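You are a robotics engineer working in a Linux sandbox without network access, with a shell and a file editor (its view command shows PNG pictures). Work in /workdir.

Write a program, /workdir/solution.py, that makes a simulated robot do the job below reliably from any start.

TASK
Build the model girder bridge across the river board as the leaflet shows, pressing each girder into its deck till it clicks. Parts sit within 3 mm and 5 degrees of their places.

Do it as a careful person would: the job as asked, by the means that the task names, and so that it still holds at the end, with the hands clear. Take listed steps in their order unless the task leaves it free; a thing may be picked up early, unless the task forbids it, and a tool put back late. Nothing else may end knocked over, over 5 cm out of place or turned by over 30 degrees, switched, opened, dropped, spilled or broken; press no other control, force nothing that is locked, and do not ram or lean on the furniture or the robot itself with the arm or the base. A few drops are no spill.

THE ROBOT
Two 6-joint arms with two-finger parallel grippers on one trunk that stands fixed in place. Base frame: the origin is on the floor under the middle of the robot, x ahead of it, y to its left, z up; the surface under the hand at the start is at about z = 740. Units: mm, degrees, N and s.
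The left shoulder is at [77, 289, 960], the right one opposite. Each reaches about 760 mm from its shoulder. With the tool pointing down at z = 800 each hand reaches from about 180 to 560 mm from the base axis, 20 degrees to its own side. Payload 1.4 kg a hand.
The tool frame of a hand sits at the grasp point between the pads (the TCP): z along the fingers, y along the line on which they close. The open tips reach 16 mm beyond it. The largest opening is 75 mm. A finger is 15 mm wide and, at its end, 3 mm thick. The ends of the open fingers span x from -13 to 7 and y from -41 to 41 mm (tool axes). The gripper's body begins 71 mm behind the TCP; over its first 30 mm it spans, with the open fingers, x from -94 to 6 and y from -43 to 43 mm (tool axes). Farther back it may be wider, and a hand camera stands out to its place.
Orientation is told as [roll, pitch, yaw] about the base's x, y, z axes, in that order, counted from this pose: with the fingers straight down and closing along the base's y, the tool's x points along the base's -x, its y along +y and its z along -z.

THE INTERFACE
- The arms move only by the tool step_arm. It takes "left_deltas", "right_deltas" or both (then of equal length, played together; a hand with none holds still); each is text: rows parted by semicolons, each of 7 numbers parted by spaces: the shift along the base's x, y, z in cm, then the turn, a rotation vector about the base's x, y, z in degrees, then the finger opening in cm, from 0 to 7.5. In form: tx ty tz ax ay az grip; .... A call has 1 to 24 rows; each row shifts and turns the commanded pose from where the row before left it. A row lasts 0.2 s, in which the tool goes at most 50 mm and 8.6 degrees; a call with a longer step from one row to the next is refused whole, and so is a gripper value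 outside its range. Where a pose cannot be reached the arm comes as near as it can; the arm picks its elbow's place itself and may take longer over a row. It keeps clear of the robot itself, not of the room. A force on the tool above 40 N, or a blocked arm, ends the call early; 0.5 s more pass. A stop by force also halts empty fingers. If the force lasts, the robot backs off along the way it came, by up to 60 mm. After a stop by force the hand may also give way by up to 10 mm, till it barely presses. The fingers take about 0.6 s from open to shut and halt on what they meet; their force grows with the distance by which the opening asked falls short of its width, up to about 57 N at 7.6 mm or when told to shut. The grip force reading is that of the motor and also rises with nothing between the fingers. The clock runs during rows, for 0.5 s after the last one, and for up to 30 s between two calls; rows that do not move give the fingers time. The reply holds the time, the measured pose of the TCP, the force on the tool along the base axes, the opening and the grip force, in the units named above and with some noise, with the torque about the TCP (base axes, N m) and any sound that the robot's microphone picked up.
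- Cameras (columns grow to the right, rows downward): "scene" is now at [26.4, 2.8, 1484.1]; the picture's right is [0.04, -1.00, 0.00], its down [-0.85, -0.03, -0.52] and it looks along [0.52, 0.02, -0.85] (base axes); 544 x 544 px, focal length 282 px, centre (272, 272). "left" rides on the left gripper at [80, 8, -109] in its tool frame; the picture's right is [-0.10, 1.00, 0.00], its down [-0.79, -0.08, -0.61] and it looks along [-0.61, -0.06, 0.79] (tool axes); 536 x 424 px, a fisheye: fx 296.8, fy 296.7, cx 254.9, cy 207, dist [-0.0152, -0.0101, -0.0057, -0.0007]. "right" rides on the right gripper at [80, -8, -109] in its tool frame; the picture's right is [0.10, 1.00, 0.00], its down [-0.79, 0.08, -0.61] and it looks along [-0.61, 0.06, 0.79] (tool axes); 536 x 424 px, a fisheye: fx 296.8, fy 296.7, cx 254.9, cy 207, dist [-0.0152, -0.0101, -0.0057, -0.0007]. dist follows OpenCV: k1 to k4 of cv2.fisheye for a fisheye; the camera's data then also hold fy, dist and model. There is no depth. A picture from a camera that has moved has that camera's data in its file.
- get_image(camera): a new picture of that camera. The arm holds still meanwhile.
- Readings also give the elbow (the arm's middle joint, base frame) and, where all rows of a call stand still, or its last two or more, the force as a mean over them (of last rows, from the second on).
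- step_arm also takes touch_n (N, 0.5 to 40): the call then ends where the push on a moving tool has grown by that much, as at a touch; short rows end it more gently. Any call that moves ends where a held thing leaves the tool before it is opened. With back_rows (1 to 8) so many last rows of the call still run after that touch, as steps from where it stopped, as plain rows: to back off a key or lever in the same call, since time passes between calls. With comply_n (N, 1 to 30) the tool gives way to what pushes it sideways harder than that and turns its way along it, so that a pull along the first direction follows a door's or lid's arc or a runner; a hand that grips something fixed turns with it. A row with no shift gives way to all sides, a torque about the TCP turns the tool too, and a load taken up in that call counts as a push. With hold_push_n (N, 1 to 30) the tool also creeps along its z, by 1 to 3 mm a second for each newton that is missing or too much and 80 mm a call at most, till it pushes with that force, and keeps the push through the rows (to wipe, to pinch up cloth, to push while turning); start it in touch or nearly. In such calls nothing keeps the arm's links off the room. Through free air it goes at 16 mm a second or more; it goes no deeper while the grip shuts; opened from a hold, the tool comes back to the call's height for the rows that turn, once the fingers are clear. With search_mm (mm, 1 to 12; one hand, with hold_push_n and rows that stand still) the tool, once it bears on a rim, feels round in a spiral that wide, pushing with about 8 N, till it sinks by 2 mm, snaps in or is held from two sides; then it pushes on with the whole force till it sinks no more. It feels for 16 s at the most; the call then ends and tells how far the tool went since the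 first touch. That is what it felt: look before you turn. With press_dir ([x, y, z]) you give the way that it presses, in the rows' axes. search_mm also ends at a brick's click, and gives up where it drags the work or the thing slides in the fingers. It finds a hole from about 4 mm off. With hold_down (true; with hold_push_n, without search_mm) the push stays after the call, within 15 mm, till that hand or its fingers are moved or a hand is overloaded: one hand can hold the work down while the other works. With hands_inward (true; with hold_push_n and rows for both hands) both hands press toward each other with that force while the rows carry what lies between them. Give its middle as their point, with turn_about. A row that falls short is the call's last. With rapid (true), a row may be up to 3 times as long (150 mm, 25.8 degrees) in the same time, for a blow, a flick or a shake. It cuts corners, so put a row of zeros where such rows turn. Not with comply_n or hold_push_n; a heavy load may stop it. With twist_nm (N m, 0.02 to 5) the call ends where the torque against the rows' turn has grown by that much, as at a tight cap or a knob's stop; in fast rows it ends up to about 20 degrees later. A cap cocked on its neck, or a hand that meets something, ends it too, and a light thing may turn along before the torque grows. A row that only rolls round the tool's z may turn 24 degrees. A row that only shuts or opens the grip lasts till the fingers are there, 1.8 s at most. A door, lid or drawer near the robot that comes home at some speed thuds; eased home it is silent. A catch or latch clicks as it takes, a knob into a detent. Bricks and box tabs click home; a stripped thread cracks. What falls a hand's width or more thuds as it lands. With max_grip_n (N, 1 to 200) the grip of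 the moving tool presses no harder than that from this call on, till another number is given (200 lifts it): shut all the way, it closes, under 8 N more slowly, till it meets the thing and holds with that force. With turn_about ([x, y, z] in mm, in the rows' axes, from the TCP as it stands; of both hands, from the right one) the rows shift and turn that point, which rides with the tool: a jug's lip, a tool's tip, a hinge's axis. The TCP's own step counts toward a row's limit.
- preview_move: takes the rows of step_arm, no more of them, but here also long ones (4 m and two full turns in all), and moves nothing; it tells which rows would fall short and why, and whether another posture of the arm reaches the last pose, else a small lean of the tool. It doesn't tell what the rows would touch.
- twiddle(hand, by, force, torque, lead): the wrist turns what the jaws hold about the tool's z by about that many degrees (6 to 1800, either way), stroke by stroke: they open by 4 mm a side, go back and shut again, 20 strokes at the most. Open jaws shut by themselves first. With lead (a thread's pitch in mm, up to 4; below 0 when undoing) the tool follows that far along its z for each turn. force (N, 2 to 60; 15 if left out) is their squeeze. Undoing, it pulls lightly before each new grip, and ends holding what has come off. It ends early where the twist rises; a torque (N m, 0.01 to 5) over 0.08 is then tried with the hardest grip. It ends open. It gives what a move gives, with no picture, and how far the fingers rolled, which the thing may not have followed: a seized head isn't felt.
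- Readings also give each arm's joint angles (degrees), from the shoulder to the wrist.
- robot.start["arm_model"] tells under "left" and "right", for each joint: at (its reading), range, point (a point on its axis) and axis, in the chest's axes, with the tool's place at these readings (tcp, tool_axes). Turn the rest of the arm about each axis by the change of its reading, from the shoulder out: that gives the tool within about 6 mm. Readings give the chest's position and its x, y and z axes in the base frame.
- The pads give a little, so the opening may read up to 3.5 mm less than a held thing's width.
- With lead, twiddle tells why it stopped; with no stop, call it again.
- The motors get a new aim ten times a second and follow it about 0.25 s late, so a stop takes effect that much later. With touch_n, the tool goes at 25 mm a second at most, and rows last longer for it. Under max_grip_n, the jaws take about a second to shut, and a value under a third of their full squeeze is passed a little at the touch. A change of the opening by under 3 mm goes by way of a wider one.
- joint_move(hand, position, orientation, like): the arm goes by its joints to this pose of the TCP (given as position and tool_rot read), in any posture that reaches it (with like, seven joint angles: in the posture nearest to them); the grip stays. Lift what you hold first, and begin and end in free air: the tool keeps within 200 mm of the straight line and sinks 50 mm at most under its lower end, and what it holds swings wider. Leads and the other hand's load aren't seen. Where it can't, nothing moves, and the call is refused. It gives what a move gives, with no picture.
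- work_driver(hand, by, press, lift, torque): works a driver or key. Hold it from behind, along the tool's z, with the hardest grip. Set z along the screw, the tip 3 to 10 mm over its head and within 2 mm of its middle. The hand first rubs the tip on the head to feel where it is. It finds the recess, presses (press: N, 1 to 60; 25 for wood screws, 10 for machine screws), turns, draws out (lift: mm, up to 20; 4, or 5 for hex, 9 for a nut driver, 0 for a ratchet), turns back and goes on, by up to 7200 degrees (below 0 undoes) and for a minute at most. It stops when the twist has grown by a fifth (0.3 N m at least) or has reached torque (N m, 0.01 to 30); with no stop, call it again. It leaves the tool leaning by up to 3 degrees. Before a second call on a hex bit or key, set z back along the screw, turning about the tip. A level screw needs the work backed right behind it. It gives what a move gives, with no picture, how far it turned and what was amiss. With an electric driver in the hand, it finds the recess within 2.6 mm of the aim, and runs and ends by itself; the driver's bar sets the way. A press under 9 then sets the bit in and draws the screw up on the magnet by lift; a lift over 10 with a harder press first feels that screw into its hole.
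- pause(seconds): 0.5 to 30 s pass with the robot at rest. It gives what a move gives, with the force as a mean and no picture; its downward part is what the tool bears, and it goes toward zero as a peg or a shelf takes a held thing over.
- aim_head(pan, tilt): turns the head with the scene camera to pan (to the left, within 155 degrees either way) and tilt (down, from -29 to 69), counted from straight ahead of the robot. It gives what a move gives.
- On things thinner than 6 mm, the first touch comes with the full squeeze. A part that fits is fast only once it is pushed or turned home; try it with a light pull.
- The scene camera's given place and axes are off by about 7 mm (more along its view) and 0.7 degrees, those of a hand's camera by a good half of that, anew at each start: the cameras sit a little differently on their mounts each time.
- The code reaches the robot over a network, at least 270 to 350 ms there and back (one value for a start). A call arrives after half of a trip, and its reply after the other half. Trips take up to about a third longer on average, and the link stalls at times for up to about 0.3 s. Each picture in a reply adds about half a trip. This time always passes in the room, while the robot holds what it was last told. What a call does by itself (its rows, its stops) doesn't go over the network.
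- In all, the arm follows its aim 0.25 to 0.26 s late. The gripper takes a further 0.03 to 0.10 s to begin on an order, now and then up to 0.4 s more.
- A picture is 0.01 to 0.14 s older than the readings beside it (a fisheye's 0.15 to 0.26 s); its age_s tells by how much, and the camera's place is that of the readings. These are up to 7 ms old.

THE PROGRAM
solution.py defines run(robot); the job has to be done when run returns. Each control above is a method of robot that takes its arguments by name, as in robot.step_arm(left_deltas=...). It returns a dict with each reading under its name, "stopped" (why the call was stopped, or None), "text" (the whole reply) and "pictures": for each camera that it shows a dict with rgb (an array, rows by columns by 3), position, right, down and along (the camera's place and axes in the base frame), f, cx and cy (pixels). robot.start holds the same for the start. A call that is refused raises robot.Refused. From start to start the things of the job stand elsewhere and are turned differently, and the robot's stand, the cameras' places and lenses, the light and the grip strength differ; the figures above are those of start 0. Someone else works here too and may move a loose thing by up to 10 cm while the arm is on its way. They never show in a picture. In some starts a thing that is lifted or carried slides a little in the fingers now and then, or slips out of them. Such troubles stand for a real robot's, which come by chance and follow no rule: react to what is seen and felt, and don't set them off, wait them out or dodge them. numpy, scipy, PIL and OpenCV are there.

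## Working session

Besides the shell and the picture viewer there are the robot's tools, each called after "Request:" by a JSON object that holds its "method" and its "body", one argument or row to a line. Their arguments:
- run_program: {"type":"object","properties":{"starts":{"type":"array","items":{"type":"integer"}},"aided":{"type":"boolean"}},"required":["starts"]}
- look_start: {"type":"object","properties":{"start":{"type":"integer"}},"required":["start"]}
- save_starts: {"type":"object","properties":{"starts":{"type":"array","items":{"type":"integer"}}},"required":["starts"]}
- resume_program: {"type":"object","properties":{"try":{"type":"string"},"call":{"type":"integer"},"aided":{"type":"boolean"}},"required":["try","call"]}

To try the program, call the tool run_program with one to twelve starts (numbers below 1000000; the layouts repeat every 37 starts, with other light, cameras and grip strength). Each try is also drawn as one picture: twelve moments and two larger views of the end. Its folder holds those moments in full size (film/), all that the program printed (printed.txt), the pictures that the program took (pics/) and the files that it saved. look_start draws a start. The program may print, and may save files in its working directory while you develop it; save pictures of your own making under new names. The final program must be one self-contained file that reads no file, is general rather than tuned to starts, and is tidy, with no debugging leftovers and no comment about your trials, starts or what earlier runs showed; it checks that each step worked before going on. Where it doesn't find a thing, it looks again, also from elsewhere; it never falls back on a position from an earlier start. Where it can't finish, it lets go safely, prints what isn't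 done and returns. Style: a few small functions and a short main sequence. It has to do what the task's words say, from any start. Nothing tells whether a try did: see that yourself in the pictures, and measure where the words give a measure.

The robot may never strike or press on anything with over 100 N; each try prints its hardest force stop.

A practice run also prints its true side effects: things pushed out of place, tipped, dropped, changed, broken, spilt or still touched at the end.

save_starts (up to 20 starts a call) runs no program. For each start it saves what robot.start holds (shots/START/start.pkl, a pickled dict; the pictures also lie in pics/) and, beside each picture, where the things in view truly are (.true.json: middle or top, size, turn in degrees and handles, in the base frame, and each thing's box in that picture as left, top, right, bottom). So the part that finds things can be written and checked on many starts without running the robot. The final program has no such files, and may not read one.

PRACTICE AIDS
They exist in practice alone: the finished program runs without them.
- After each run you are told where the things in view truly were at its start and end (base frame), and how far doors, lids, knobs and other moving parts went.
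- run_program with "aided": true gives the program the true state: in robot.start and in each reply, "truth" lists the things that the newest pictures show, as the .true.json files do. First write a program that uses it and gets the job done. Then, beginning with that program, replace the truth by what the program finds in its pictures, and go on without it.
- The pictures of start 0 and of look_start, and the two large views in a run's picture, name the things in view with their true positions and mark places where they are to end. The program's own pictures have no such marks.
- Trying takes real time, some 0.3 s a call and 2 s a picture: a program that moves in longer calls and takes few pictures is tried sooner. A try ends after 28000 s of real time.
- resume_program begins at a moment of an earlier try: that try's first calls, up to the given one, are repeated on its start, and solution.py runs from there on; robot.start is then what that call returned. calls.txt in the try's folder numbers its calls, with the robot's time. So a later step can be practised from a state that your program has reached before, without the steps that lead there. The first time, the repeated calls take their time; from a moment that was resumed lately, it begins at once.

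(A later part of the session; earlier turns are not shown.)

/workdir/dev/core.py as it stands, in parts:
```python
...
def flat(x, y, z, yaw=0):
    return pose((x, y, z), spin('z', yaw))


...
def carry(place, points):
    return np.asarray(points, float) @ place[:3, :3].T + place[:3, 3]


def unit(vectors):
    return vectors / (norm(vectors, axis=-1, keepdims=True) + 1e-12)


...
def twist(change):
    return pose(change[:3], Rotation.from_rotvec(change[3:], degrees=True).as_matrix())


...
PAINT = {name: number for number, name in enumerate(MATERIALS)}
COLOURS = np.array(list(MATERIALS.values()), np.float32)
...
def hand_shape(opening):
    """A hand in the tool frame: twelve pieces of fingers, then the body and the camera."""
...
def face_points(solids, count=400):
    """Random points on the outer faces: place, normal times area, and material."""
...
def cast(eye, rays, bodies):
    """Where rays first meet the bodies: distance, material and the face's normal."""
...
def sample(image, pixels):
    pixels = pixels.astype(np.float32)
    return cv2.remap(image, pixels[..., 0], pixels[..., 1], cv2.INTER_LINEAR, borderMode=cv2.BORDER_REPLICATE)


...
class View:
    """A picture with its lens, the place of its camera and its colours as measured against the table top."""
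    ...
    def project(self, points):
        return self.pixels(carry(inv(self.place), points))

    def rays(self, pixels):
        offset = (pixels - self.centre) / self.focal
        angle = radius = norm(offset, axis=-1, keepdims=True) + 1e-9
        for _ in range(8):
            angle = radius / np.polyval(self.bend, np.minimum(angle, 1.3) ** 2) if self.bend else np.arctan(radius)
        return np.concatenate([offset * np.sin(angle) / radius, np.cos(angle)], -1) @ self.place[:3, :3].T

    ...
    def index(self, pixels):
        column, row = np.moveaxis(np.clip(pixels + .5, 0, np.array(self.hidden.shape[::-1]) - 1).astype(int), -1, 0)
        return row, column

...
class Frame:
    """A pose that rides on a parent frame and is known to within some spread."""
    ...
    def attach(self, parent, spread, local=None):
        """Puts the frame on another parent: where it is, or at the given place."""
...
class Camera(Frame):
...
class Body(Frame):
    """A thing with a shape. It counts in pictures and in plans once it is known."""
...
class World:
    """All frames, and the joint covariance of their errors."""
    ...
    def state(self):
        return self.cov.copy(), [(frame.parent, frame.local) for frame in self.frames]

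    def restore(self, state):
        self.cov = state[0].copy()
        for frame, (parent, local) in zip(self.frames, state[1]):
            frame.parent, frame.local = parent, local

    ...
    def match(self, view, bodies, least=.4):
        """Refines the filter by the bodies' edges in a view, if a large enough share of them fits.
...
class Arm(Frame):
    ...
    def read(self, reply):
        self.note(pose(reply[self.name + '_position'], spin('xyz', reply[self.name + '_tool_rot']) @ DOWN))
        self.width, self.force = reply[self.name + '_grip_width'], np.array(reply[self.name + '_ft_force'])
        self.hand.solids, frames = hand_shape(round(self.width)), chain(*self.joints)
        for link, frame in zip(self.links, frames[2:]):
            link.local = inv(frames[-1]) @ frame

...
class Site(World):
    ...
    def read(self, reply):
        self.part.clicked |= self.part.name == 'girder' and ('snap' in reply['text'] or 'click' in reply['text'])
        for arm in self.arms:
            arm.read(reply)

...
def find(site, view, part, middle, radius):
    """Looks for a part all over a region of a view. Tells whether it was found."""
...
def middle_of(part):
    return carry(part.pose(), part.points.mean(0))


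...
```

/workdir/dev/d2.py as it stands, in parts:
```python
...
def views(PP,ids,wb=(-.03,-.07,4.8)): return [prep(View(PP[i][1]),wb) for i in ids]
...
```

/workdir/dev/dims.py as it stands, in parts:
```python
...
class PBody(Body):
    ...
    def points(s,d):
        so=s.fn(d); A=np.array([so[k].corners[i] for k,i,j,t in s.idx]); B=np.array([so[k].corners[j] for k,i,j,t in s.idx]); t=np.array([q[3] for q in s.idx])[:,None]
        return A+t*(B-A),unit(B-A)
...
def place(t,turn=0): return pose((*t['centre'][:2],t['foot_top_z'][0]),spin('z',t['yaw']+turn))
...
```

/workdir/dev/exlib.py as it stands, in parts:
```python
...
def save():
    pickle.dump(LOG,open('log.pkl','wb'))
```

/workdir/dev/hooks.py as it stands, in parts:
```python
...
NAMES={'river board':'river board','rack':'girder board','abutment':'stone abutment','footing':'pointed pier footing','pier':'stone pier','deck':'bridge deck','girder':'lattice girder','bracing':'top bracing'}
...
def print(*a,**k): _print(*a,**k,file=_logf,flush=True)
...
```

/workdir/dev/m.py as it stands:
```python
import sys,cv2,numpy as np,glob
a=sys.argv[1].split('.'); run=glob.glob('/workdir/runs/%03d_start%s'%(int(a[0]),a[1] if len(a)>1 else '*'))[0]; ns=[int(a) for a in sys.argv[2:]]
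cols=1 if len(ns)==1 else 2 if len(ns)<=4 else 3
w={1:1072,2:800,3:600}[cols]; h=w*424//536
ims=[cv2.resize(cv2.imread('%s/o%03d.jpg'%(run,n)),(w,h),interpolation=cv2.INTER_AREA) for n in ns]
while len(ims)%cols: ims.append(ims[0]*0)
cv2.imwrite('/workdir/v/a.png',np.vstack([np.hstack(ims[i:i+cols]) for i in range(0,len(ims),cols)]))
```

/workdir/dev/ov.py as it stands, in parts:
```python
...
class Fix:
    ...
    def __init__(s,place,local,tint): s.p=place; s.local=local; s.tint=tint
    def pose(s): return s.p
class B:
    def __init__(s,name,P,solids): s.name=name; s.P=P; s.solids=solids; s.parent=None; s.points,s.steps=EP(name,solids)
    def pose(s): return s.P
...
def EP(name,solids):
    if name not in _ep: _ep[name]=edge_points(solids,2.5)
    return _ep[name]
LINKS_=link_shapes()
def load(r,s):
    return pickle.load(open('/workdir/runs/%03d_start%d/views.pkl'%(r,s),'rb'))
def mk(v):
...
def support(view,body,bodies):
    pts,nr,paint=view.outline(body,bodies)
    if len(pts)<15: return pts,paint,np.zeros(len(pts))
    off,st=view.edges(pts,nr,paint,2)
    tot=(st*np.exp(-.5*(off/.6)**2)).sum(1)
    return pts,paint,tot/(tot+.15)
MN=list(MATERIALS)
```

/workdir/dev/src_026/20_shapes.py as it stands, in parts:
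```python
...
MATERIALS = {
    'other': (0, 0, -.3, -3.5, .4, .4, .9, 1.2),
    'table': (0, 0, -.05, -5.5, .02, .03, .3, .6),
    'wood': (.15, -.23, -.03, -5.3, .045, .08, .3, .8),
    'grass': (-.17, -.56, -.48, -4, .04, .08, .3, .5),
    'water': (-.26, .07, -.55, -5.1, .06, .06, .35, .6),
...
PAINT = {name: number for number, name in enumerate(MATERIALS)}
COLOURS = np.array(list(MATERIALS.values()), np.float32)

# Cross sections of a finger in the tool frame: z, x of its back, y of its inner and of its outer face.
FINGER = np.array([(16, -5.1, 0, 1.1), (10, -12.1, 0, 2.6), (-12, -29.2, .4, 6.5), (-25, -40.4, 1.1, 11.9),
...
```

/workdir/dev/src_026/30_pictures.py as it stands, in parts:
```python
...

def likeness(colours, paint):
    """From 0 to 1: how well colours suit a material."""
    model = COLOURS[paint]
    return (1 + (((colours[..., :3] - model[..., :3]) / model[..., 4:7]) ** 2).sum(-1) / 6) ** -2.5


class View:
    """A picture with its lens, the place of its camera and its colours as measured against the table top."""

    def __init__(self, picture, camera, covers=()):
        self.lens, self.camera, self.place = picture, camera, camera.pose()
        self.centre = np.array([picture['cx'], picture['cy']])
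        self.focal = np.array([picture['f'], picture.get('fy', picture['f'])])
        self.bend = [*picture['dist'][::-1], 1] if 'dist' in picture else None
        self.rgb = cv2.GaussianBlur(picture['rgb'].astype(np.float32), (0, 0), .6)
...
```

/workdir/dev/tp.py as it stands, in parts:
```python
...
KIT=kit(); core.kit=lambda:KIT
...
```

```bash
cd /workdir/dev; ls -d ../runs/02*; cat > q6.py <<'E'
from ov import *
import random,os
rows=[]; cases=[]
FP={k:face_points(KIT[k].solids,1500) for k in KIT}
for d in sorted(glob.glob('/workdir/runs/02[1-6]_start*')):
    r,s=int(d.split('/')[-1][:3]),int(d.split('start')[1])
    if not os.path.exists(d+'/views.pkl'): continue
    V=[v for v in load(r,s) if 'bodies' in v and v['arm']]
    random.seed(1); V=random.sample(V,min(len(V),45))
    for v in V:
        view,bodies=mk(v)
        for name,ok,grp in v['fits']:
            if not ok: continue
            for k,P in grp:
                pp,nn,pa=FP[k]; W=carry(P,pp); px=view.project(W); eye=view.place[:3,3]
                g=~view.hidden[view.index(px)]&((nn@P[:3,:3].T*(eye-W)).sum(1)>0)
                if g.sum()<10: continue
                W,px,pa2=W[g],px[g],pa[g]
                dep,pt,_=cast(eye,view.rays(px),bodies); ok2=(abs(dep-norm(W-eye,axis=1))<.5)
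                for m in set(pa2[ok2]):
                    q=ok2&(pa2==m)
                    if q.sum()>12: rows.append((r,s,v['no'],m,*np.median(view.colours[view.index(px[q])],0)))
np.save('cols.npy',rows)
E
time python q6.py; cat > q7.py <<'E'
from ov import *
np.set_printoptions(precision=2)
R=np.load('cols.npy')
for m in np.unique(R[:,3]).astype(int):
    x=R[R[:,3]==m][:,4:7]
    print('%-7s'%MN[m],len(x),'model',COLOURS[m,:3],COLOURS[m,4:7],'| med',np.median(x,0),'p2',np.percentile(x,2,0),'p98',np.percentile(x,98,0),'slope',np.polyfit(x[:,2],x[:,:2],1)[0])
m=PAINT['grey']
for s in np.unique(R[:,1]):
    x=R[(R[:,3]==m)&(R[:,1]==s)][:,4:7]; print(int(s),len(x),np.median(x,0),np.percentile(x,5,0),np.percentile(x,95,0),np.polyfit(x[:,2],x[:,:2],1)[0])
E
python q7.py
```

```text
../runs/020_start0
../runs/020_start4
../runs/021_start13
../runs/021_start22
../runs/021_start4
../runs/021_start5
../runs/022_start1
../runs/022_start22
../runs/022_start26
../runs/022_start4
../runs/023_start1
../runs/023_start26
../runs/023_start4
../runs/023_start5
../runs/024_start1
../runs/024_start24
../runs/024_start26
../runs/024_start5
../runs/025_start24
../runs/025_start26
../runs/025_start31
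../runs/025_start9
../runs/026_start10
../runs/026_start26
../runs/026_start31
../runs/026_start9Traceback (most recent call last):
  File "/workdir/dev/q6.py", line 11, in <module>
    view,bodies=mk(v)
                ~~^^^
  File "/workdir/dev/ov.py", line 19, in mk
    pic=dict(v['picture'],rgb=cv2.imdecode(v['picture']['rgb'],1))
                              ~~~~~~~~~~~~^^^^^^^^^^^^^^^^^^^^^^^
cv2.error: OpenCV(4.12.0) /io/opencv/modules/imgcodecs/src/loadsave.cpp:1268: error: (-215:Assertion failed) buf.checkVector(1, CV_8U) > 0 in function 'imdecode_'


real	0m5.414s
user	0m6.006s
sys	0m0.482s
Traceback (most recent call last):
  File "/workdir/dev/q7.py", line 3, in <module>
    R=np.load('cols.npy')
FileNotFoundError: [Errno 2] No such file or directory: 'cols.npy'
```

```bash
cd /workdir/dev; sed -i "s/rgb=cv2.imdecode(v\['picture'\]\['rgb'\],1))/rgb=cv2.imdecode(v['picture']['rgb'],1) if v['picture']['rgb'].ndim<3 else v['picture']['rgb'])/" ov.py; time python q6.py; python q7.py; du -sh ../runs
```

```text
wood    34 model [ 0.15 -0.23 -0.03] [0.05 0.08 0.3 ] | med [ 0.16 -0.21 -0.31] p2 [ 0.13 -0.24 -0.62] p98 [ 0.2  -0.18 -0.18] slope [-0.08  0.04]
grass   474 model [-0.17 -0.56 -0.48] [0.04 0.08 0.3 ] | med [-0.16 -0.57 -0.51] p2 [-0.18 -0.63 -1.08] p98 [-0.11 -0.5  -0.16] slope [-0.04  0.04]
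water   485 model [-0.26  0.07 -0.55] [0.06 0.06 0.35] | med [-0.21  0.05 -0.46] p2 [-0.31  0.   -1.05] p98 [-0.1   0.09 -0.13] slope [0.06 0.02]
sand    397 model [ 0.09 -0.13 -0.08] [0.04 0.07 0.3 ] | med [ 0.07 -0.14 -0.09] p2 [ 0.02 -0.22 -0.87] p98 [ 0.1  -0.11  0.23] slope [-0.01  0.05]
timber  438 model [ 0.21 -0.31 -0.5 ] [0.08 0.12 0.4 ] | med [ 0.2  -0.27 -0.5 ] p2 [ 0.04 -0.38 -1.13] p98 [ 0.27 -0.04 -0.01] slope [-0.08  0.13]
stone   691 model [ 0.13 -0.21 -0.32] [0.04 0.06 0.35] | med [ 0.13 -0.23 -0.45] p2 [ 0.09 -0.33 -1.32] p98 [ 0.16 -0.16  0.08] slope [-0.    0.07]
grey    923 model [ 0.02  0.02 -0.21] [0.03 0.04 0.25] | med [ 0.04 -0.   -0.53] p2 [ 0.01 -0.11 -1.28] p98 [0.11 0.04 0.1 ] slope [-0.05  0.06]
track   244 model [ 0.09 -0.06 -0.75] [0.06 0.08 0.4 ] | med [ 0.17 -0.16 -1.19] p2 [ 0.08 -0.33 -1.63] p98 [ 0.43 -0.02 -0.5 ] slope [-0.15  0.19]
brass   229 model [ 0.12 -0.12 -0.35] [0.05 0.08 0.4 ] | med [ 0.15 -0.17 -0.75] p2 [ 0.09 -0.29 -1.33] p98 [ 0.29 -0.08  0.18] slope [-0.08  0.07]
red     335 model [ 0.92 -0.21 -0.7 ] [0.18 0.11 0.4 ] | med [ 0.89 -0.22 -1.02] p2 [ 0.4  -0.34 -1.72] p98 [ 1.06 -0.07 -0.54] slope [-0.19  0.06]
1 103 [ 0.03  0.   -0.47] [ 0.01 -0.11 -1.24] [0.13 0.03 0.  ] [-0.08  0.08]
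4 80 [ 0.03  0.03 -0.49] [ 0.01 -0.06 -1.03] [ 0.09  0.05 -0.03] [-0.07  0.06]
5 104 [ 0.04 -0.   -0.4 ] [ 0.01 -0.05 -1.  ] [0.08 0.02 0.06] [-0.03  0.03]
9 92 [ 0.03 -0.   -0.45] [ 0.02 -0.08 -1.28] [ 0.06  0.04 -0.07] [-0.02  0.04]
10 87 [ 0.05 -0.01 -0.77] [ 0.02 -0.09 -1.18] [ 0.09  0.02 -0.25] [-0.03  0.06]
24 81 [ 0.03  0.   -0.42] [ 0.02 -0.08 -0.99] [0.07 0.03 0.1 ] [-0.03  0.05]
26 246 [ 0.04 -0.01 -0.5 ] [ 0.02 -0.09 -1.09] [0.09 0.03 0.04] [-0.05  0.08]
31 130 [ 0.04 -0.   -0.61] [ 0.02 -0.08 -1.04] [ 0.07  0.03 -0.07] [-0.04  0.07]
1.7G	../runs
real	0m26.162s
user	0m26.507s
sys	0m0.529s
```

```bash
cd /workdir/dev; cat > ev.py <<'E'
"""edge support evaluation: python ev.py variant"""
from ov import *
import random,os,copy,core,multiprocessing as mp
if not os.path.exists('cases.pkl'):
    cases=[]
    for d in sorted(glob.glob('/workdir/runs/02[2-9]_start*')):
        r,s=int(d.split('/')[-1][:3]),int(d.split('start')[1])
        if not os.path.exists(d+'/views.pkl'): continue
        V=[v for v in load(r,s) if 'bodies' in v and v['arm']]
        random.seed(1); by=collections.defaultdict(list)
        for v in V:
            for name,ok,grp in v['fits']:
                if ok or (r,name)==(26,'deck'): by[name].append((r,s,v,name,grp))
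        for name,c in by.items():
            n={'river board':2,'rack':2,'deck':8,'girder':7,'bracing':10}.get(name,3)
            cases+=random.sample(c,min(n,len(c)))
    for c in cases:
        v=c[2]
        if v['picture']['rgb'].ndim==3: v['picture']=dict(v['picture'],rgb=cv2.imencode('.jpg',v['picture']['rgb'],[1,96])[1])
    pickle.dump(cases,open('cases.pkl','wb'))
cases=pickle.load(open('cases.pkl','rb'))
PROTO={}
def body(w,name,solids,P):
    b=Body.__new__(Body); Frame.__init__(b,w,None,P,np.zeros(6)); b.name,b.solids,b.known=name,solids,True; b.points,b.steps=EP(name,solids); return b
def setup(c):
    r,s,v,name,grp=c; w=World()
    hand=Frame(w,None,v['place']@inv(v['local']),np.zeros(6)); cam=Camera(w,hand,v['local'],np.zeros(6)); cam.tint=v['tint']
    _,bs=mk_b(v); bs=[body(w,*b) for b in bs]
    g=[min([b for b in bs if b.name==k],key=lambda b:norm(b.local-P)) for k,P in grp]
    for b in g[1:]: b.attach(g[0],np.zeros(6))
    view=View(dict(v['picture'],rgb=cv2.imdecode(v['picture']['rgb'],1)),cam,hand_shape(round(v['width']))[:12])
    return w,view,g
def mk_b(v):
    out=[];nl=nh=0
    for k,P in v['bodies']:
        if k=='hand': sol=hand_shape(round(v['width']) if ['right','left'][nh]==v['arm'] else 40); nh+=1
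        elif k=='link': sol=LINKS_[nl%2]; nl+=1
        else: sol=KIT[k].solids
        out.append((k,sol,P))
    return None,out
def dev_(g,P):
    pts=g[0].points[::7]; return norm(carry(g[0].pose(),pts)-carry(P,pts),axis=1).mean()
def one(i):
    c=cases[i]; rng=np.random.default_rng(i); w,view,g=setup(c); P=g[0].local.copy(); st=w.state(); res=[]
    for kind,sp,off in (('p',1.,1.),('p',4.,4.),('n',2.,None),('n',6.,None)):
        w.restore(st); sc=np.array([1,1,1,.6,.6,.6])*(.5 if len(g)>1 else 1)**np.r_[0,0,0,1,1,1]
        if off: ch=rng.normal(size=6)*off*sc
        else: ch=np.r_[unit(rng.normal(size=3)*(1,1,.3))*rng.uniform(20,45),0,0,rng.normal()*15]
        g[0].attach(None,sp*sc,P@twist(ch)); w.match(view,g,0.); res+=[w.support.mean(),dev_(g,P),len(w.support)]
    return res
if __name__=='__main__':
    for f in sys.argv[2:]: exec(open(f).read())
    with mp.Pool(2) as p: R=np.array(p.map(one,range(len(cases)),8))
    np.save('ev_%s.npy'%sys.argv[1],R); np.set_printoptions(precision=2)
    names=np.array([c[3] for c in cases])
    for n in sorted(set(names)):
        x=R[names==n]; neg=np.r_[x[x[:,7]>8,6],x[x[:,10]>8,9]]
        print('%-11s %3d pos'%(n,len(x)),np.percentile(x[:,0],(2,10,50)),'err1',np.percentile(x[:,1],(50,90)),'err4',np.percentile(x[:,4],(50,90)),'>3:%d'%(x[:,4]>3).sum(),'neg',np.percentile(neg,(50,90,98)))
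E
export OMP_NUM_THREADS=1 OPENBLAS_NUM_THREADS=1; time python ev.py base
```

```text
abutment     48 pos [0.41 0.45 0.54] err1 [0.36 0.9 ] err4 [0.26 1.76] >3:2 neg [0.13 0.27 0.4 ]
bracing      88 pos [0.37 0.54 0.66] err1 [0.4 1.2] err4 [0.48 2.04] >3:6 neg [0.17 0.35 0.47]
deck        120 pos [0.22 0.28 0.57] err1 [0.5  1.42] err4 [0.62 7.25] >3:29 neg [0.18 0.43 0.57]
footing      48 pos [0.45 0.52 0.58] err1 [0.44 0.95] err4 [0.49 1.93] >3:3 neg [0.13 0.24 0.33]
girder       76 pos [0.37 0.45 0.61] err1 [0.56 1.56] err4 [0.66 6.1 ] >3:19 neg [0.12 0.29 0.55]
pier         47 pos [0.41 0.49 0.6 ] err1 [0.58 1.44] err4 [0.87 3.2 ] >3:7 neg [0.12 0.25 0.33]
rack         32 pos [0.52 0.54 0.58] err1 [0.14 0.29] err4 [0.13 0.31] >3:0 neg [0.1  0.19 0.35]
river board  34 pos [0.46 0.52 0.62] err1 [0.36 1.05] err4 [0.31 1.2 ] >3:3 neg [0.17 0.33 0.4 ]
real	1m3.429s
user	1m59.360s
sys	0m0.766s
```

```bash
cd /workdir/dev; cat > va.py <<'E'
SH=np.float32([-.045,.07,1]); PRI=float(os.environ.get('PRI',.4)); MU=float(os.environ.get('MU',-.2)); FLOOR=float(os.environ.get('FL',12))
def fit2(c0,c1,paint):
    m=COLOURS[paint][:,None]   # N,1,2,8
    w=(paint>0)[:,None,:,None]/m[...,4:7]**2
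    r=np.stack([c0[...,:3],c1[...,:3]],2)-m[...,:3]-MU*SH
    chi=(w*r*r).sum((2,3))-(w*r*SH).sum((2,3))**2/((w*SH*SH).sum((2,3))+PRI**-2)
    return (1+chi/9)**-4
def edges(self, points, normals, paint, reach):
    offsets = np.arange(-reach - 3, reach + 3.1, .5)
    lines = self.project(points)[:, None] + offsets[:, None] * normals[:, None]
    aside = (normals @ [[0, 1.5], [-1.5, 0]])[:, None]
    left, middle, right = (sample(self.rgb, lines + i * aside) for i in (-1, 0, 1))
    mean = (left + middle + right) / 3
    across, along = (np.sqrt(g.mean(-1) ** 2 + 3 * ((g - g.mean(-1, keepdims=True)) ** 2).sum(-1))
                     for g in (np.gradient(mean, .5, axis=1), (right - left) / 3))
    before, after = np.roll(across, 1, 1), np.roll(across, -1, 1)
    peak = (across > before) & (across >= after) & ~self.hidden[self.index(lines)]
    offsets = offsets + peak * .25 * (after - before) / np.maximum(2 * across - before - after, 1e-6)
    sharp = across ** 2 / (across ** 2 + 2 * along ** 2 + (.02 * (mean.mean(-1) + FLOOR)) ** 2)
    colours = (sample(self.colours, lines + .7 * aside) + sample(self.colours, lines - .7 * aside)) / 2
    proper, swapped = (np.max([fit2(np.roll(colours,k*i,1),np.roll(colours,-k*i,1),paint) for k in (3,5)],0) for i in (1,-1))
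    return offsets[:, 6:-6], (peak * sharp * proper / np.sqrt(proper + swapped + 1e-9))[:, 6:-6]
View.edges=edges
E
cat > vb.py <<'E'
SH=np.float32([-.045,.07,1]); PRI=float(os.environ.get('PRI',.35)); MU=float(os.environ.get('MU',-.2))
def likeness(colours,paint):
    m=COLOURS[paint]; r=(colours[...,:3]-m[...,:3]-MU*SH)/m[...,4:7]; d=SH/m[...,4:7]
    return (1+((r*r).sum(-1)-(r*d).sum(-1)**2/((d*d).sum(-1)+PRI**-2))/6)**-2.5
core.likeness=likeness
E
export OMP_NUM_THREADS=1 OPENBLAS_NUM_THREADS=1; echo A; python ev.py a va.py; echo B; python ev.py b vb.py
```

```text
A
abutment     48 pos [0.44 0.47 0.57] err1 [0.36 0.93] err4 [0.25 1.2 ] >3:1 neg [0.13 0.3  0.41]
bracing      88 pos [0.36 0.55 0.64] err1 [0.41 1.2 ] err4 [0.5  2.22] >3:6 neg [0.15 0.35 0.45]
deck        120 pos [0.3  0.43 0.63] err1 [0.47 1.47] err4 [0.6  6.46] >3:25 neg [0.21 0.48 0.6 ]
footing      48 pos [0.49 0.54 0.6 ] err1 [0.4  0.97] err4 [0.49 1.8 ] >3:3 neg [0.13 0.24 0.34]
girder       76 pos [0.38 0.5  0.63] err1 [0.54 1.55] err4 [0.65 5.9 ] >3:21 neg [0.13 0.33 0.58]
pier         47 pos [0.49 0.54 0.62] err1 [0.6  1.31] err4 [0.69 3.08] >3:6 neg [0.13 0.25 0.34]
rack         32 pos [0.56 0.58 0.6 ] err1 [0.13 0.28] err4 [0.12 0.3 ] >3:0 neg [0.1  0.18 0.37]
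river board  34 pos [0.5  0.54 0.62] err1 [0.34 1.06] err4 [0.29 1.17] >3:3 neg [0.19 0.34 0.38]
B
abutment     48 pos [0.47 0.53 0.61] err1 [0.32 0.88] err4 [0.26 1.56] >3:2 neg [0.14 0.3  0.4 ]
bracing      88 pos [0.4  0.56 0.65] err1 [0.4  1.17] err4 [0.49 2.07] >3:6 neg [0.17 0.36 0.46]
deck        120 pos [0.32 0.42 0.64] err1 [0.47 1.47] err4 [0.61 6.64] >3:26 neg [0.23 0.5  0.6 ]
footing      48 pos [0.51 0.56 0.62] err1 [0.4  0.97] err4 [0.51 2.1 ] >3:4 neg [0.14 0.26 0.36]
girder       76 pos [0.41 0.52 0.65] err1 [0.55 1.55] err4 [0.66 5.93] >3:20 neg [0.14 0.34 0.58]
pier         47 pos [0.52 0.57 0.63] err1 [0.57 1.33] err4 [0.78 2.98] >3:5 neg [0.13 0.26 0.35]
rack         32 pos [0.57 0.59 0.62] err1 [0.13 0.27] err4 [0.11 0.27] >3:0 neg [0.11 0.2  0.46]
river board  34 pos [0.53 0.56 0.64] err1 [0.33 1.04] err4 [0.28 1.13] >3:3 neg [0.2  0.34 0.39]
```

```bash
cd /workdir/dev; cat > vc.py <<'E'
WID=float(os.environ.get('WID',1.))
def outline(self, body, bodies):
    place = body.pose()
    points = carry(place, body.points)
    pixels = self.project(points)
    along = self.project(points + .1 * body.steps @ place[:3, :3].T) - pixels
    thinned = np.arange(len(points)) * .618 % 1 < norm(along, axis=1) * 10 / 3
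    keep = thinned & ~self.hidden[self.index(pixels)]
    points, pixels, normals = points[keep], pixels[keep], unit(along[keep]) @ [[0, 1], [-1, 0]]
    eye = self.place[:3, 3]
    depth, paint, _ = cast(eye, self.rays(np.vstack([pixels - .03 * normals, pixels + .03 * normals])), bodies)
    paint = paint.reshape(2, -1).T
    keep = (np.abs(depth.reshape(2, -1).min(0) - norm(points - eye, axis=1)) < .6) & (paint[:, 0] != paint[:, 1])
    points,pixels,normals,paint=points[keep],pixels[keep],normals[keep],paint[keep]
    keep=(cast(eye, self.rays(np.vstack([pixels - WID * normals, pixels + WID * normals])), bodies)[1].reshape(2,-1).T==paint).all(1)
    return points[keep], normals[keep], paint[keep]
View.outline=outline
E
export OMP_NUM_THREADS=1 OPENBLAS_NUM_THREADS=1; echo C1; WID=1.2 python ev.py c vb.py vc.py; echo C2;  WID=2 python ev.py c2 vb.py vc.py
python - <<'E'
import numpy as np,pickle
c=pickle.load(open('cases.pkl','rb')); R=np.load('ev_b.npy'); R2=np.load('ev_c.npy'); R3=np.load('ev_c2.npy')
for i in np.argsort(R[:,0])[:22]: print(c[i][0],c[i][1],c[i][2]['no'],c[i][3],R[i,:3].round(2),R2[i,:3].round(2),R3[i,:3].round(2))
E
```

```text
C1
abutment     48 pos [0.48 0.54 0.62] err1 [0.32 0.91] err4 [0.25 1.73] >3:1 neg [0.15 0.31 0.46]
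bracing      88 pos [0.38 0.56 0.66] err1 [0.4  1.21] err4 [0.48 2.1 ] >3:6 neg [0.18 0.36 0.53]
deck        120 pos [0.41 0.45 0.67] err1 [0.48 1.47] err4 [0.58 5.6 ] >3:26 neg [0.22 0.5  0.6 ]
footing      48 pos [0.51 0.57 0.63] err1 [0.41 0.97] err4 [0.48 2.25] >3:3 neg [0.14 0.26 0.37]
girder       76 pos [0.37 0.53 0.66] err1 [0.56 1.55] err4 [0.65 6.23] >3:21 neg [0.14 0.34 0.58]
pier         47 pos [0.52 0.58 0.64] err1 [0.57 1.36] err4 [0.69 3.07] >3:7 neg [0.13 0.27 0.36]
rack         32 pos [0.59 0.62 0.64] err1 [0.13 0.26] err4 [0.11 0.28] >3:0 neg [0.12 0.19 0.26]
river board  34 pos [0.57 0.59 0.65] err1 [0.34 1.04] err4 [0.28 1.15] >3:3 neg [0.2  0.34 0.4 ]
C2
abutment     48 pos [0.49 0.54 0.63] err1 [0.32 0.84] err4 [0.27 1.81] >3:2 neg [0.15 0.32 0.4 ]
bracing      88 pos [0.38 0.59 0.67] err1 [0.41 1.21] err4 [0.48 2.13] >3:5 neg [0.17 0.34 0.53]
deck        120 pos [0.41 0.47 0.67] err1 [0.5  1.51] err4 [0.57 6.5 ] >3:26 neg [0.23 0.5  0.62]
footing      48 pos [0.51 0.57 0.64] err1 [0.41 0.94] err4 [0.46 2.11] >3:3 neg [0.15 0.27 0.38]
girder       76 pos [0.38 0.53 0.67] err1 [0.55 1.67] err4 [0.7  5.86] >3:20 neg [0.14 0.34 0.59]
pier         47 pos [0.53 0.58 0.65] err1 [0.57 1.31] err4 [0.72 3.11] >3:7 neg [0.14 0.27 0.36]
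rack         32 pos [0.59 0.64 0.66] err1 [0.14 0.27] err4 [0.12 0.29] >3:0 neg [0.11 0.23 0.48]
river board  34 pos [0.59 0.61 0.66] err1 [0.34 1.05] err4 [0.26 1.12] >3:3 neg [0.2  0.34 0.42]
26 31 739 deck [  0.19   0.9  135.  ] [ 0.22  0.88 92.  ] [ 0.3   0.89 61.  ]
26 31 677 deck [  0.26   1.32 203.  ] [  0.33   1.3  153.  ] [ 0.38  1.3  89.  ]
23 5 374 girder [ 0.3   1.48 36.  ] [ 0.31  1.41 29.  ] [ 0.3   1.35 26.  ]
26 31 560 deck [  0.31   0.99 283.  ] [  0.42   1.03 182.  ] [  0.47   1.   163.  ]
26 10 695 deck [  0.34   1.43 264.  ] [  0.42   1.37 161.  ] [  0.44   1.38 154.  ]
24 1 777 bracing [  0.35   0.38 323.  ] [  0.36   0.39 284.  ] [  0.37   0.4  258.  ]
26 10 701 deck [  0.35   0.76 276.  ] [  0.43   0.75 164.  ] [  0.45   0.73 155.  ]
24 1 786 deck [  0.36   0.98 255.  ] [  0.41   0.96 222.  ] [  0.4    0.55 123.  ]
23 4 411 bracing [3.90e-01 1.80e-01 3.44e+02] [3.90e-01 1.80e-01 3.35e+02] [3.90e-01 1.60e-01 3.29e+02]
23 4 482 deck [  0.39   1.11 346.  ] [  0.45   1.12 281.  ] [  0.48   1.1  261.  ]
26 31 555 girder [ 0.39  0.82 26.  ] [ 0.    1.48 15.  ] [ 0.    1.48 15.  ]
26 26 400 deck [  0.4   1.6 316. ] [  0.43   1.81 255.  ] [  0.46   1.75 165.  ]
24 1 744 bracing [  0.41   0.29 283.  ] [  0.41   0.3  253.  ] [  0.43   0.3  227.  ]
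26 26 378 deck [  0.41   1.97 315.  ] [  0.43   2.02 273.  ] [  0.47   1.98 177.  ]
26 9 418 deck [4.20e-01 1.45e+00 4.25e+02] [4.20e-01 1.45e+00 4.23e+02] [4.20e-01 1.46e+00 4.23e+02]
25 26 374 girder [  0.42   0.57 160.  ] [  0.44   0.58 139.  ] [  0.45   0.52 126.  ]
26 26 334 deck [  0.42   2.2  320.  ] [  0.44   2.22 278.  ] [  0.47   2.15 173.  ]
26 9 360 deck [4.20e-01 1.87e+00 4.28e+02] [  0.44   1.8  385.  ] [  0.47   1.82 323.  ]
26 9 404 deck [  0.42   0.91 418.  ] [  0.45   0.86 369.  ] [  0.46   0.9  341.  ]
26 9 382 deck [  0.43   0.47 424.  ] [  0.46   0.49 378.  ] [  0.48   0.57 322.  ]
26 9 423 deck [  0.43   1.62 384.  ] [  0.45   1.65 341.  ] [  0.46   1.65 332.  ]
26 10 701 bracing [ 0.44  0.67 66.  ] [ 0.43  0.68 54.  ] [ 0.53  0.68 38.  ]
```

```bash
cd /workdir; python - <<'E'
import re
p='src/30_pictures.py'; s=open(p).read()
old=s[s.index('def likeness'):s.index('class View')]
new='''def likeness(colours, paint):
    """From 0 to 1: how well colours suit a material, in more or less shade."""
    mean, spread = COLOURS[paint, :3] + .2 * SHADE, COLOURS[paint, 4:7]
    offset, shade = (colours[..., :3] - mean) / spread, .35 * SHADE / spread
    deviation = (offset ** 2).sum(-1) - (offset * shade).sum(-1) ** 2 / (1 + (shade ** 2).sum(-1))
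    return (1 + deviation / 6) ** -2.5


'''
s=s.replace(old,new); open(p,'w').write(s)
p='src/20_shapes.py'; s=open(p).read()
s=s.replace("COLOURS = np.array(list(MATERIALS.values()), np.float32)\n","COLOURS = np.array(list(MATERIALS.values()), np.float32)\nSHADE = np.float32([.045, -.07, -1])\n"); open(p,'w').write(s)
E
./build.sh dev; cd dev; export OMP_NUM_THREADS=1 OPENBLAS_NUM_THREADS=1; python ev.py b2; cd ..; sed -n 160,235p runs/026_start31/log.txt | cut -c1-190
```

```text
abutment     48 pos [0.47 0.53 0.61] err1 [0.32 0.88] err4 [0.27 1.56] >3:2 neg [0.14 0.31 0.4 ]
bracing      88 pos [0.4  0.56 0.65] err1 [0.4  1.17] err4 [0.48 2.04] >3:6 neg [0.17 0.36 0.46]
deck        120 pos [0.32 0.42 0.64] err1 [0.47 1.47] err4 [0.61 6.41] >3:25 neg [0.22 0.5  0.59]
footing      48 pos [0.51 0.56 0.62] err1 [0.4  0.97] err4 [0.47 2.1 ] >3:4 neg [0.14 0.26 0.37]
girder       76 pos [0.41 0.52 0.65] err1 [0.55 1.55] err4 [0.66 5.93] >3:20 neg [0.14 0.34 0.58]
pier         47 pos [0.52 0.57 0.63] err1 [0.57 1.33] err4 [0.76 3.01] >3:6 neg [0.13 0.26 0.34]
rack         32 pos [0.57 0.59 0.62] err1 [0.13 0.27] err4 [0.11 0.27] >3:0 neg [0.11 0.19 0.38]
river board  34 pos [0.53 0.57 0.64] err1 [0.33 1.04] err4 [0.28 1.17] >3:3 neg [0.2  0.33 0.39]
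  move right 200 calls 1 miss [-1.1 0 -0.8 -0.2 0.2 0] F [0.8 0.1 -0.4] q3 -4
  #202 river board ok 0.71/233 0.71/234 0.71/234 d[0.3 -0.6 -0.3 0 0 -0.1] err[-10.3 1.5 0.6 -0.2]
  #202 abutment ok 0.49/23 0.50/23 0.50/23 d[0 0 0 0 0 0] err[-11.5 0.7 -0.1 -0.1]
   miss 202 [-0.3 -0.3 0.2 -0.1 0.1 0.1] [0.5 0.9 5.1]
   settle 0 True [0.2 0.2]
  #207 river board ok 0.71/349 0.71/349 0.71/349 d[-0.9 1.4 1.1 0.1 0.1 0.1] err[-10.3 1.6 0.6 -0.2]
  #207 abutment ok 0.56/44 0.56/44 0.56/44 d[-0.1 0 0 0 0 0] err[-12.1 0.9 -0.2 0.1]
   miss 207 [0.1 -0.1 0 0.1 0.3 0.3] [3.4 1.8 -2]
== install abutment [0 182.6 20] call 207 t 336.8 cpu 71
Trying again: the abutment cannot be reached.
   TRUTH [([518.0, -105.0, 793.0], -95.0, 0), ([581.0, 497.0, 779.0], 178.0, 0)]
  swing right 215 at [270 -440 975] miss [0.9 -0.1 -2.5 0.6 -0.3 0.6] q [-33 9 5 76 0 1]
  swing left 217 at [539.7 467.7 872.1] miss [-0.8 1.8 -1.8 0.3 -0.1 0.1] q [19 37 -9 29 0 1]
  #218 river board ok 0.79/90 0.79/92 0.79/92 d[-0.7 -0.9 0.5 -0.1 -0.2 -0.5] err[-10.2 1.5 0.6 -0.4]
  #218 abutment ok 0.45/4 0.41/-1 0.38/-6 0.41/-2 0.37/-8 0.22/-36 0.44/2 0.44/2 0.44/3 d[0.3 0.9 -1.6 1.1 -0.2 1] err[13.6 5.6 -12.4 2]
   TRUTH [([518.0, -105.0, 793.0], -95.0, 0), ([581.0, 497.0, 779.0], 178.0, 0)]
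== install footing [0 0 20] call 218 t 360.5 cpu 76
  take footing left 99 2.6 [0 0 15] [0.2 -0.9 -0.3] [-0.1 0.3 -0.9]
  swing left 220 at [396 457.4 814.3] miss [-1.4 0.9 0.8 0.2 0 0.6] q [22 29 16 38 19 -75]
  #221 footing ok 0.68/43 0.68/44 0.21/-35 0.22/-34 0.18/-46 0.21/-38 0.67/42 0.67/42 0.68/44 d[-4 1.5 -0.1 0.2 -0.3 0.1] err[-6.9 3 0.3 -1.1]
  move left 222 calls 1 miss [1.2 -1.2 0.1 0.1 0 -0.3] F [0.6 0.4 1.6] q3 19
  #223 footing ok 0.63/48 0.64/50 0.63/49 d[-1.1 0.1 0.8 0 -0.3 -0.2] err[-7.1 3 0.6 -1.2]
  move left 226 calls 3 miss [0.2 0.1 0.4 0 0 0] F [4.1 0.8 -1.9] q3 21
  #227 footing ok 0.56/35 0.58/38 0.59/39 d[0 -1 0.7 0 -0.1 -0.3] err[-7.1 2.9 0.8 -1.3]
  move left 228 calls 1 miss [0.3 -1.3 0.1 -0.2 -0.1 0] F [1.7 1.2 -1.2] q3 21
  #231 footing ok 0.62/42 0.62/42 0.62/42 d[-0.4 -0.3 0.1 0 0 -0.1] err[-7.4 2.9 0.2 -0.4]
  swing left 233 at [519.4 77.5 814] miss [1.1 -1.8 -5.5 -0.3 -0.1 -0.3] q [-27 52 -25 42 7 -19]
  #234 river board ok 0.26/-135 0.11/-255 0.71/354 0.12/-222 0.16/-270 0.27/-181 0.71/354 0.71/354 0.71/354 d[0.1 -1.1 1.1 -0.2 -0.2 -0.2] err[-10.5 1.5 0.7 -0.4]
  #234 footing ok 0.65/46 0.66/48 0.66/48 d[-0.5 0.1 0.3 0.1 0.1 0.1] err[-10.8 1.2 0.1 -0.9]
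  #236 river board ok 0.68/432 0.68/433 0.68/433 d[-0.1 -0.5 0.4 -0.1 0 -0.1] err[-10.6 1.5 0.7 -0.4]
  #236 footing ok 0.64/46 0.64/45 0.65/46 d[-0.2 0.1 0.1 0.1 0.1 0.1] err[-11.4 1.2 0.4 -0.4]
   miss 236 [-1 0.1 18.9 -0.2 -0.2 0] [-5 2.8 0.6]
  move left 237 calls 1 miss [1.9 -0.9 4.4 -0.2 -0.1 0.1] F [5.2 -3.5 -1.2] q3 -22
  move left 238 calls 1 miss [-2.4 0.4 -2.4 0.2 0.4 0] F [-3.5 1.3 -0.7] q3 -23
  move left 239 calls 1 miss [-1.2 0.2 -1.1 0.1 0.1 0] F [-5 2.8 -0.4] q3 -23
  #241 river board ok 0.68/382 0.68/384 0.68/384 d[-0.2 1 -0.7 0.1 0 0.2] err[-10.7 1.6 0.7 -0.4]
  #241 footing ok 0.65/39 0.65/39 0.65/39 d[0 0 0 0 -0.1 0] err[-10.7 1.2 -0.6 -0.5]
   miss 241 [0 0.4 -0.1 -0.1 0.1 -0.2] [-0.2 -0.7 7]
   settle 0 True [0 -0.2]
  #246 river board ok 0.72/641 0.72/642 0.72/641 d[0.5 -0.8 1.7 -0.1 -0.2 -0.1] err[-10.7 1.6 0.7 -0.4]
  #246 footing ok 0.66/62 0.66/61 0.66/61 d[0 0 0 -0.1 0 0] err[-11 0.9 0.8 -0.7]
   miss 246 [0.2 0.7 0.3 0.1 0.2 -0.3] [4.2 -1.3 -2.2]
== install abutment [0 182.6 20] call 246 t 412.9 cpu 87
Trying again: the abutment cannot be reached.
   TRUTH [([518.0, -105.0, 793.0], -95.0, 0), ([581.0, 497.0, 779.0], 178.0, 0)]
  swing right 254 at [270 -440 975] miss [0.7 -1.5 0.5 0 -0.1 0.1] q [-33 9 6 75 0 1]
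  swing left 256 at [540.2 469.1 871] miss [1.2 0.7 -3.6 -0.2 0.2 -0.6] q [19 37 -8 28 1 0]
  #257 river board ok 0.78/88 0.79/88 0.79/90 d[1.3 0.5 -0.4 0 -0.1 0] err[-10.7 1.6 0.7 -0.5]
  #257 abutment ok 0.20/-41 0.31/-17 0.23/-29 0.36/-10 0.38/-6 0.25/-26 0.45/4 0.45/4 0.45/4 d[0.4 0.4 -0.9 -0.3 -0.6 0.1] err[14 6 -12.8 2.1]
   TRUTH [([518.0, -105.0, 793.0], -95.0, 0), ([581.0, 497.0, 779.0], 178.0, 0)]
== install abutment [0 182.6 20] call 257 t 433.8 cpu 92
Trying again: the abutment cannot be reached.
   TRUTH [([518.0, -105.0, 793.0], -95.0, 0), ([581.0, 497.0, 779.0], 178.0, 0)]
  swing left 259 at [540.5 469.5 870.8] miss [1.3 0.7 1.7 -0.2 -0.2 -0.4] q [19 38 -8 27 1 1]
  #260 river board ok 0.78/89 0.78/90 0.78/91 d[0.4 0 -0.2 0 0 0] err[-10.7 1.5 0.7 -0.5]
  #260 abutment ok 0.30/-21 0.46/6 0.21/-35 0.33/-15 0.46/6 0.28/-22 0.45/5 0.45/5 0.46/5 d[-0.1 0.4 0.2 0.1 -1.2 -0.1] err[13.8 6.3 -12 2.1]
   TRUTH [([518.0, -105.0, 793.0], -95.0, 0), ([581.0, 497.0, 779.0], 178.0, 0)]
== install abutment [0 182.6 20] call 260 t 440.2 cpu 96
Trying again: the abutment cannot be reached.
   TRUTH [([518.0, -105.0, 793.0], -95.0, 0), ([581.0, 497.0, 779.0], 178.0, 0)]
  swing left 262 at [540.4 469.8 871.9] miss [-2.9 -0.9 -0.2 0.3 0.5 0.4] q [20 38 -9 27 0 1]
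  #263 river board ok 0.78/87 0.78/87 0.79/87 d[0 -0.2 0 -0.1 0 0] err[-10.7 1.4 0.7 -0.6]
  #263 abutment ok 0.45/5 0.46/5 0.29/-21 0.22/-38 0.65/54 0.42/0 0.45/5 0.45/5 0.45/5 d[12.8 -4.1 -17.2 120.8 -5.5 128.6] err[-6.2 2 1.1 -0.5]
   TRUTH [([518.0, -105.0, 793.0], -95.0, 0), ([581.0, 497.0, 779.0], 178.0, 0)]
== install abutment [0 182.6 20] call 263 t 446.6 cpu 101
  take abutment left 30 3.5 [-22 0 42] [0 -0.9 -0.5] [0 0.5 -0.9]
  swing left 265 at [572.9 446.2 838.2] miss [-1.8 0.9 -0.4 0.5 0.5 0.6] q [11 63 -49 65 29 -72]
  #266 abutment ok 0.66/34 0.57/21 0.19/-35 0.29/-23 0.36/-8 0.19/-44 0.67/35 0.67/35 0.67/35 d[5.2 -1.6 1.8 -0.3 -0.9 -0.2] err[-5.9 2 1.1 -0.7]
  move left 267 calls 1 miss [1 -0.4 -1.1 -0.1 -0.3 -0.5] F [1.2 -0.2 1.1] q3 -48
  #268 abutment ok 0.63/36 0.64/38 0.63/37 d[-0.6 1.5 1 0 0 0.2] err[-6 2.1 1.2 -0.6]
  move left 269 calls 1 miss [0.4 -0.3 1.1 -0.3 -0.4 -0.4] F [4 0.2 0.5] q3 -47
  #270 abutment ok 0.60/27 0.59/27 0.59/27 d[0.6 0.6 0.4 0 -0.1 0.1] err[-6 2.1 1.2 -0.6]
  move left 272 calls 2 miss [-0.8 0.2 -0.7 0 0.2 0.3] F [6.2 1.1 0.3] q3 -46
  #275 abutment ok 0.62/33 0.62/33 0.61/32 d[1.8 -0.4 2 -0.5 -0.2 0.4] err[-4.3 1 1.7 -1.2]
  swing left 277 at [512.9 261.6 839.7] miss [3.3 -2.4 -1.6 -0.1 -0.4 -0.8] q [-5 29 13 15 -1 2]
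  #278 river board ok 0.73/260 0.73/260 0.19/-121 0.73/260 0.10/-235 0.29/-64 0.74/261 0.74/259 0.73/260 d[-0.9 -1.7 0.1 0 0 0.1] err[-10.7 1.3 0.7 -0.4]
```

```bash
cd /workdir; grep -n 'abutment \(ok\|NO\)' runs/026_start31/log.txt | head -8 | cut -c1-190; python dev/m.py 26.31 218 263
```

```text
90:  #127 abutment NO 0.26/-19 0.42/0 0.22/-23 0.38/-4 0.43/1 0.24/-20 d[0 0 0 0 0 0] err
91:  #127 abutment ok 0.43/1 0.43/0 0.37/-4 0.28/-13 0.32/-11 0.58/28 d[69.9 41.7 6.3 0.3 0.3 95] err[-6.1 2.8 -0.1 -0.7]
96:  #130 abutment ok 0.46/6 0.22/-33 0.39/-4 0.43/1 0.24/-34 0.38/-7 d[-14.6 2.6 21.3 -123.2 5.6 -127.6] err[12.3 4.3 -11 1.2]
102:  #136 abutment NO 0.14/-32 0.34/-4 0.19/-16 0.22/-18 0.28/-9 0.16/-13 d[0 0 0 0 0 0] err
109:  #142 abutment NO 0.13/-34 0.12/-31 0.24/-10 0.12/-26 0.13/-34 0.14/-19 d[0 0 0 0 0 0] err
112:  #145 abutment ok 0.57/12 0.55/11 0.26/-12 0.12/-22 0.13/-45 0.14/-19 d[-167.4 -101.7 1.7 -4.1 -2.7 178.1] err[-8 4.1 -1.1 -0.5]
115:  #148 abutment ok 0.54/26 0.28/-27 0.27/-27 0.12/-61 0.26/-32 0.15/-32 d[2.4 -1.9 -0.5 -1.8 -2.4 0.1] err[-7.9 3.1 -1.6 -0.2]
119:  #151 abutment ok 0.65/43 0.65/43 0.14/-62 0.14/-44 0.30/-19 0.17/-53 0.64/42 0.65/43 0.65/43 d[-3.5 -1.8 0.2 0 0.3 -0.1] err[-8.6 2.9 -0.7 -0.1]
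```

View /workdir/v/a.png

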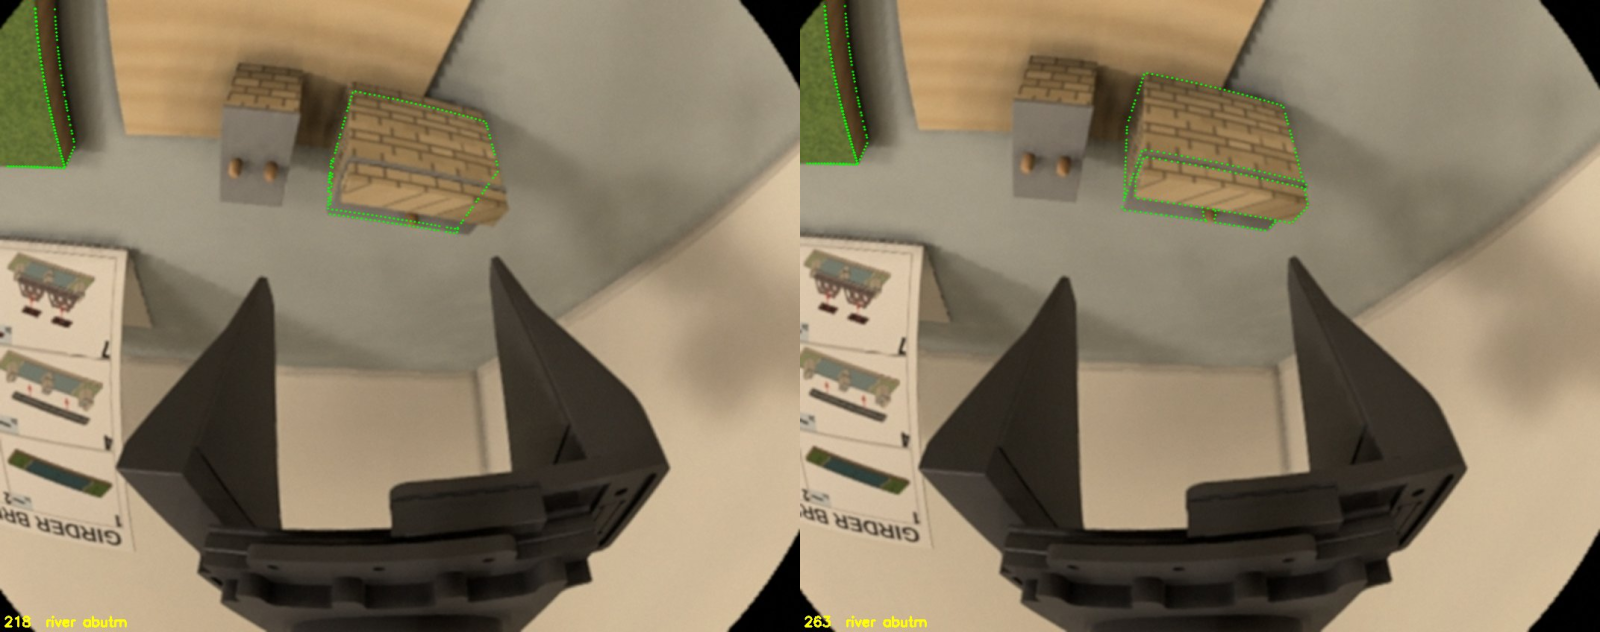

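```bash
cd /workdir/dev; cat > evf.py <<'E'
"""finder evaluation"""
from ev import *
import ev
def zc(name,P): 
    k=KIT[name]; return carry(P,np.mean([np.min([s.low for s in k.solids],0),np.max([s.high for s in k.solids],0)],0))
if not os.path.exists('fcases.pkl'):
    fc=[]
    for d in sorted(glob.glob('/workdir/runs/02[2-9]_start*')):
        r,s=int(d.split('/')[-1][:3]),int(d.split('start')[1])
        log=open(d+'/log.txt').read(); import re
        fn={(int(a),b) for a,b,c in re.findall(r'#(\d+) (\w+) ok ((?:[\d.]+/-?\d+ )+)',log) if len(c.split())>=6}
        by=collections.defaultdict(list)
        for v in load(r,s):
            if 'bodies' not in v or not v['arm']: continue
            for name,ok,grp in v['fits']:
                if ok and (v['no'],name) in fn and name in ('abutment','footing','pier','deck','bracing','girder'):
                    c=zc(name,grp[0][1])
                    if any(t['name']==NAMES[name] and norm((c-t['centre'])[:2])<22 and abs(c[2]-t['centre'][2])<4 for t in v['truth']) and grp[0][1][2,3]<765 and np.isfinite(c).all(): by[name].append((r,s,v,name,grp))
        random.seed(0)
        for name,c in by.items(): fc+=random.sample(c,min(len(c),5 if name=='abutment' else 2))
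    V={v['no']:v for v in load(26,31)}; P=[f for f in V[263]['fits'] if f[0]=='abutment'][0][2][0][1]
    for no in 130,218,257,260:
        v=V[no]; old=[f for f in v['fits'] if f[0]=='abutment'][0][2][0][1]
        v['bodies']=[(k,P if k=='abutment' and np.allclose(Q,old) else Q) for k,Q in v['bodies']]; fc.append((26,31,v,'abutment',[('abutment',P)]))
    pickle.dump(fc,open('fcases.pkl','wb'))
fc=pickle.load(open('fcases.pkl','rb'))
def onef(i):
    c=fc[i%len(fc)]; rng=np.random.default_rng(i); core.RANDOM=np.random.default_rng(i); w,view,(g,)=setup(c); P=g.local.copy()
    g.kind=KIT[g.name]; g.group=lambda:[g]; g.seated=False; g.known=False; w.rack=None
    w.river=[b for b in w.bodies() if b.name=='river board'][0]; w.obstacles=lambda *but:[b for b in w.bodies() if b not in but and b.name not in('hand','link')]
    mid=middle_of(g)+np.r_[rng.uniform(-50,50,2),0]; g.local=pose((0,0,2000)); t=time.process_time()
    def d(): return min(dev_([g],P@flat(0,0,0,a)) for a in g.kind.turns)
    ok=find(w,view,g,mid,110); t=time.process_time()-t
    other=ok and d()>8 and any(tt['name']==NAMES[g.name] and norm((zc(g.name,g.pose())-tt['centre'])[:2])<22 and norm((zc(g.name,P)-tt['centre'])[:2])>35 for tt in c[2]['truth'])
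    return [0 if not ok else 1 if d()<8 or other else 2,t]
if __name__=='__main__':
    for f in sys.argv[2:]: exec(open(f).read())
    with mp.Pool(2) as p: R=np.array(p.map(onef,range(len(fc)),4))
    names=np.array([c[3] for c in fc])
    for n in sorted(set(names)):
        x=R[names==n]; print('%-9s none %d right %d wrong %d  t %.1f'%(n,*np.bincount(x[:,0].astype(int),minlength=3),x[:,1].mean()))
    print([(c[0],c[1],c[2]['no'],c[3][:4],int(r)) for c,r in zip(fc,R[:,0]) if r!=1])
E
export OMP_NUM_THREADS=1 OPENBLAS_NUM_THREADS=1; time python evf.py base
```

```text
Traceback (most recent call last):
  File "/workdir/dev/evf.py", line 13, in <module>
    for v in load(r,s):
             ~~~~^^^^^
  File "/workdir/dev/ov.py", line 17, in load
    return pickle.load(open('/workdir/runs/%03d_start%d/views.pkl'%(r,s),'rb'))
                       ~~~~^^^^^^^^^^^^^^^^^^^^^^^^^^^^^^^^^^^^^^^^^^^^^^^^^^^
FileNotFoundError: [Errno 2] No such file or directory: '/workdir/runs/022_start22/views.pkl'

real	0m4.671s
user	0m4.275s
sys	0m0.391s
```

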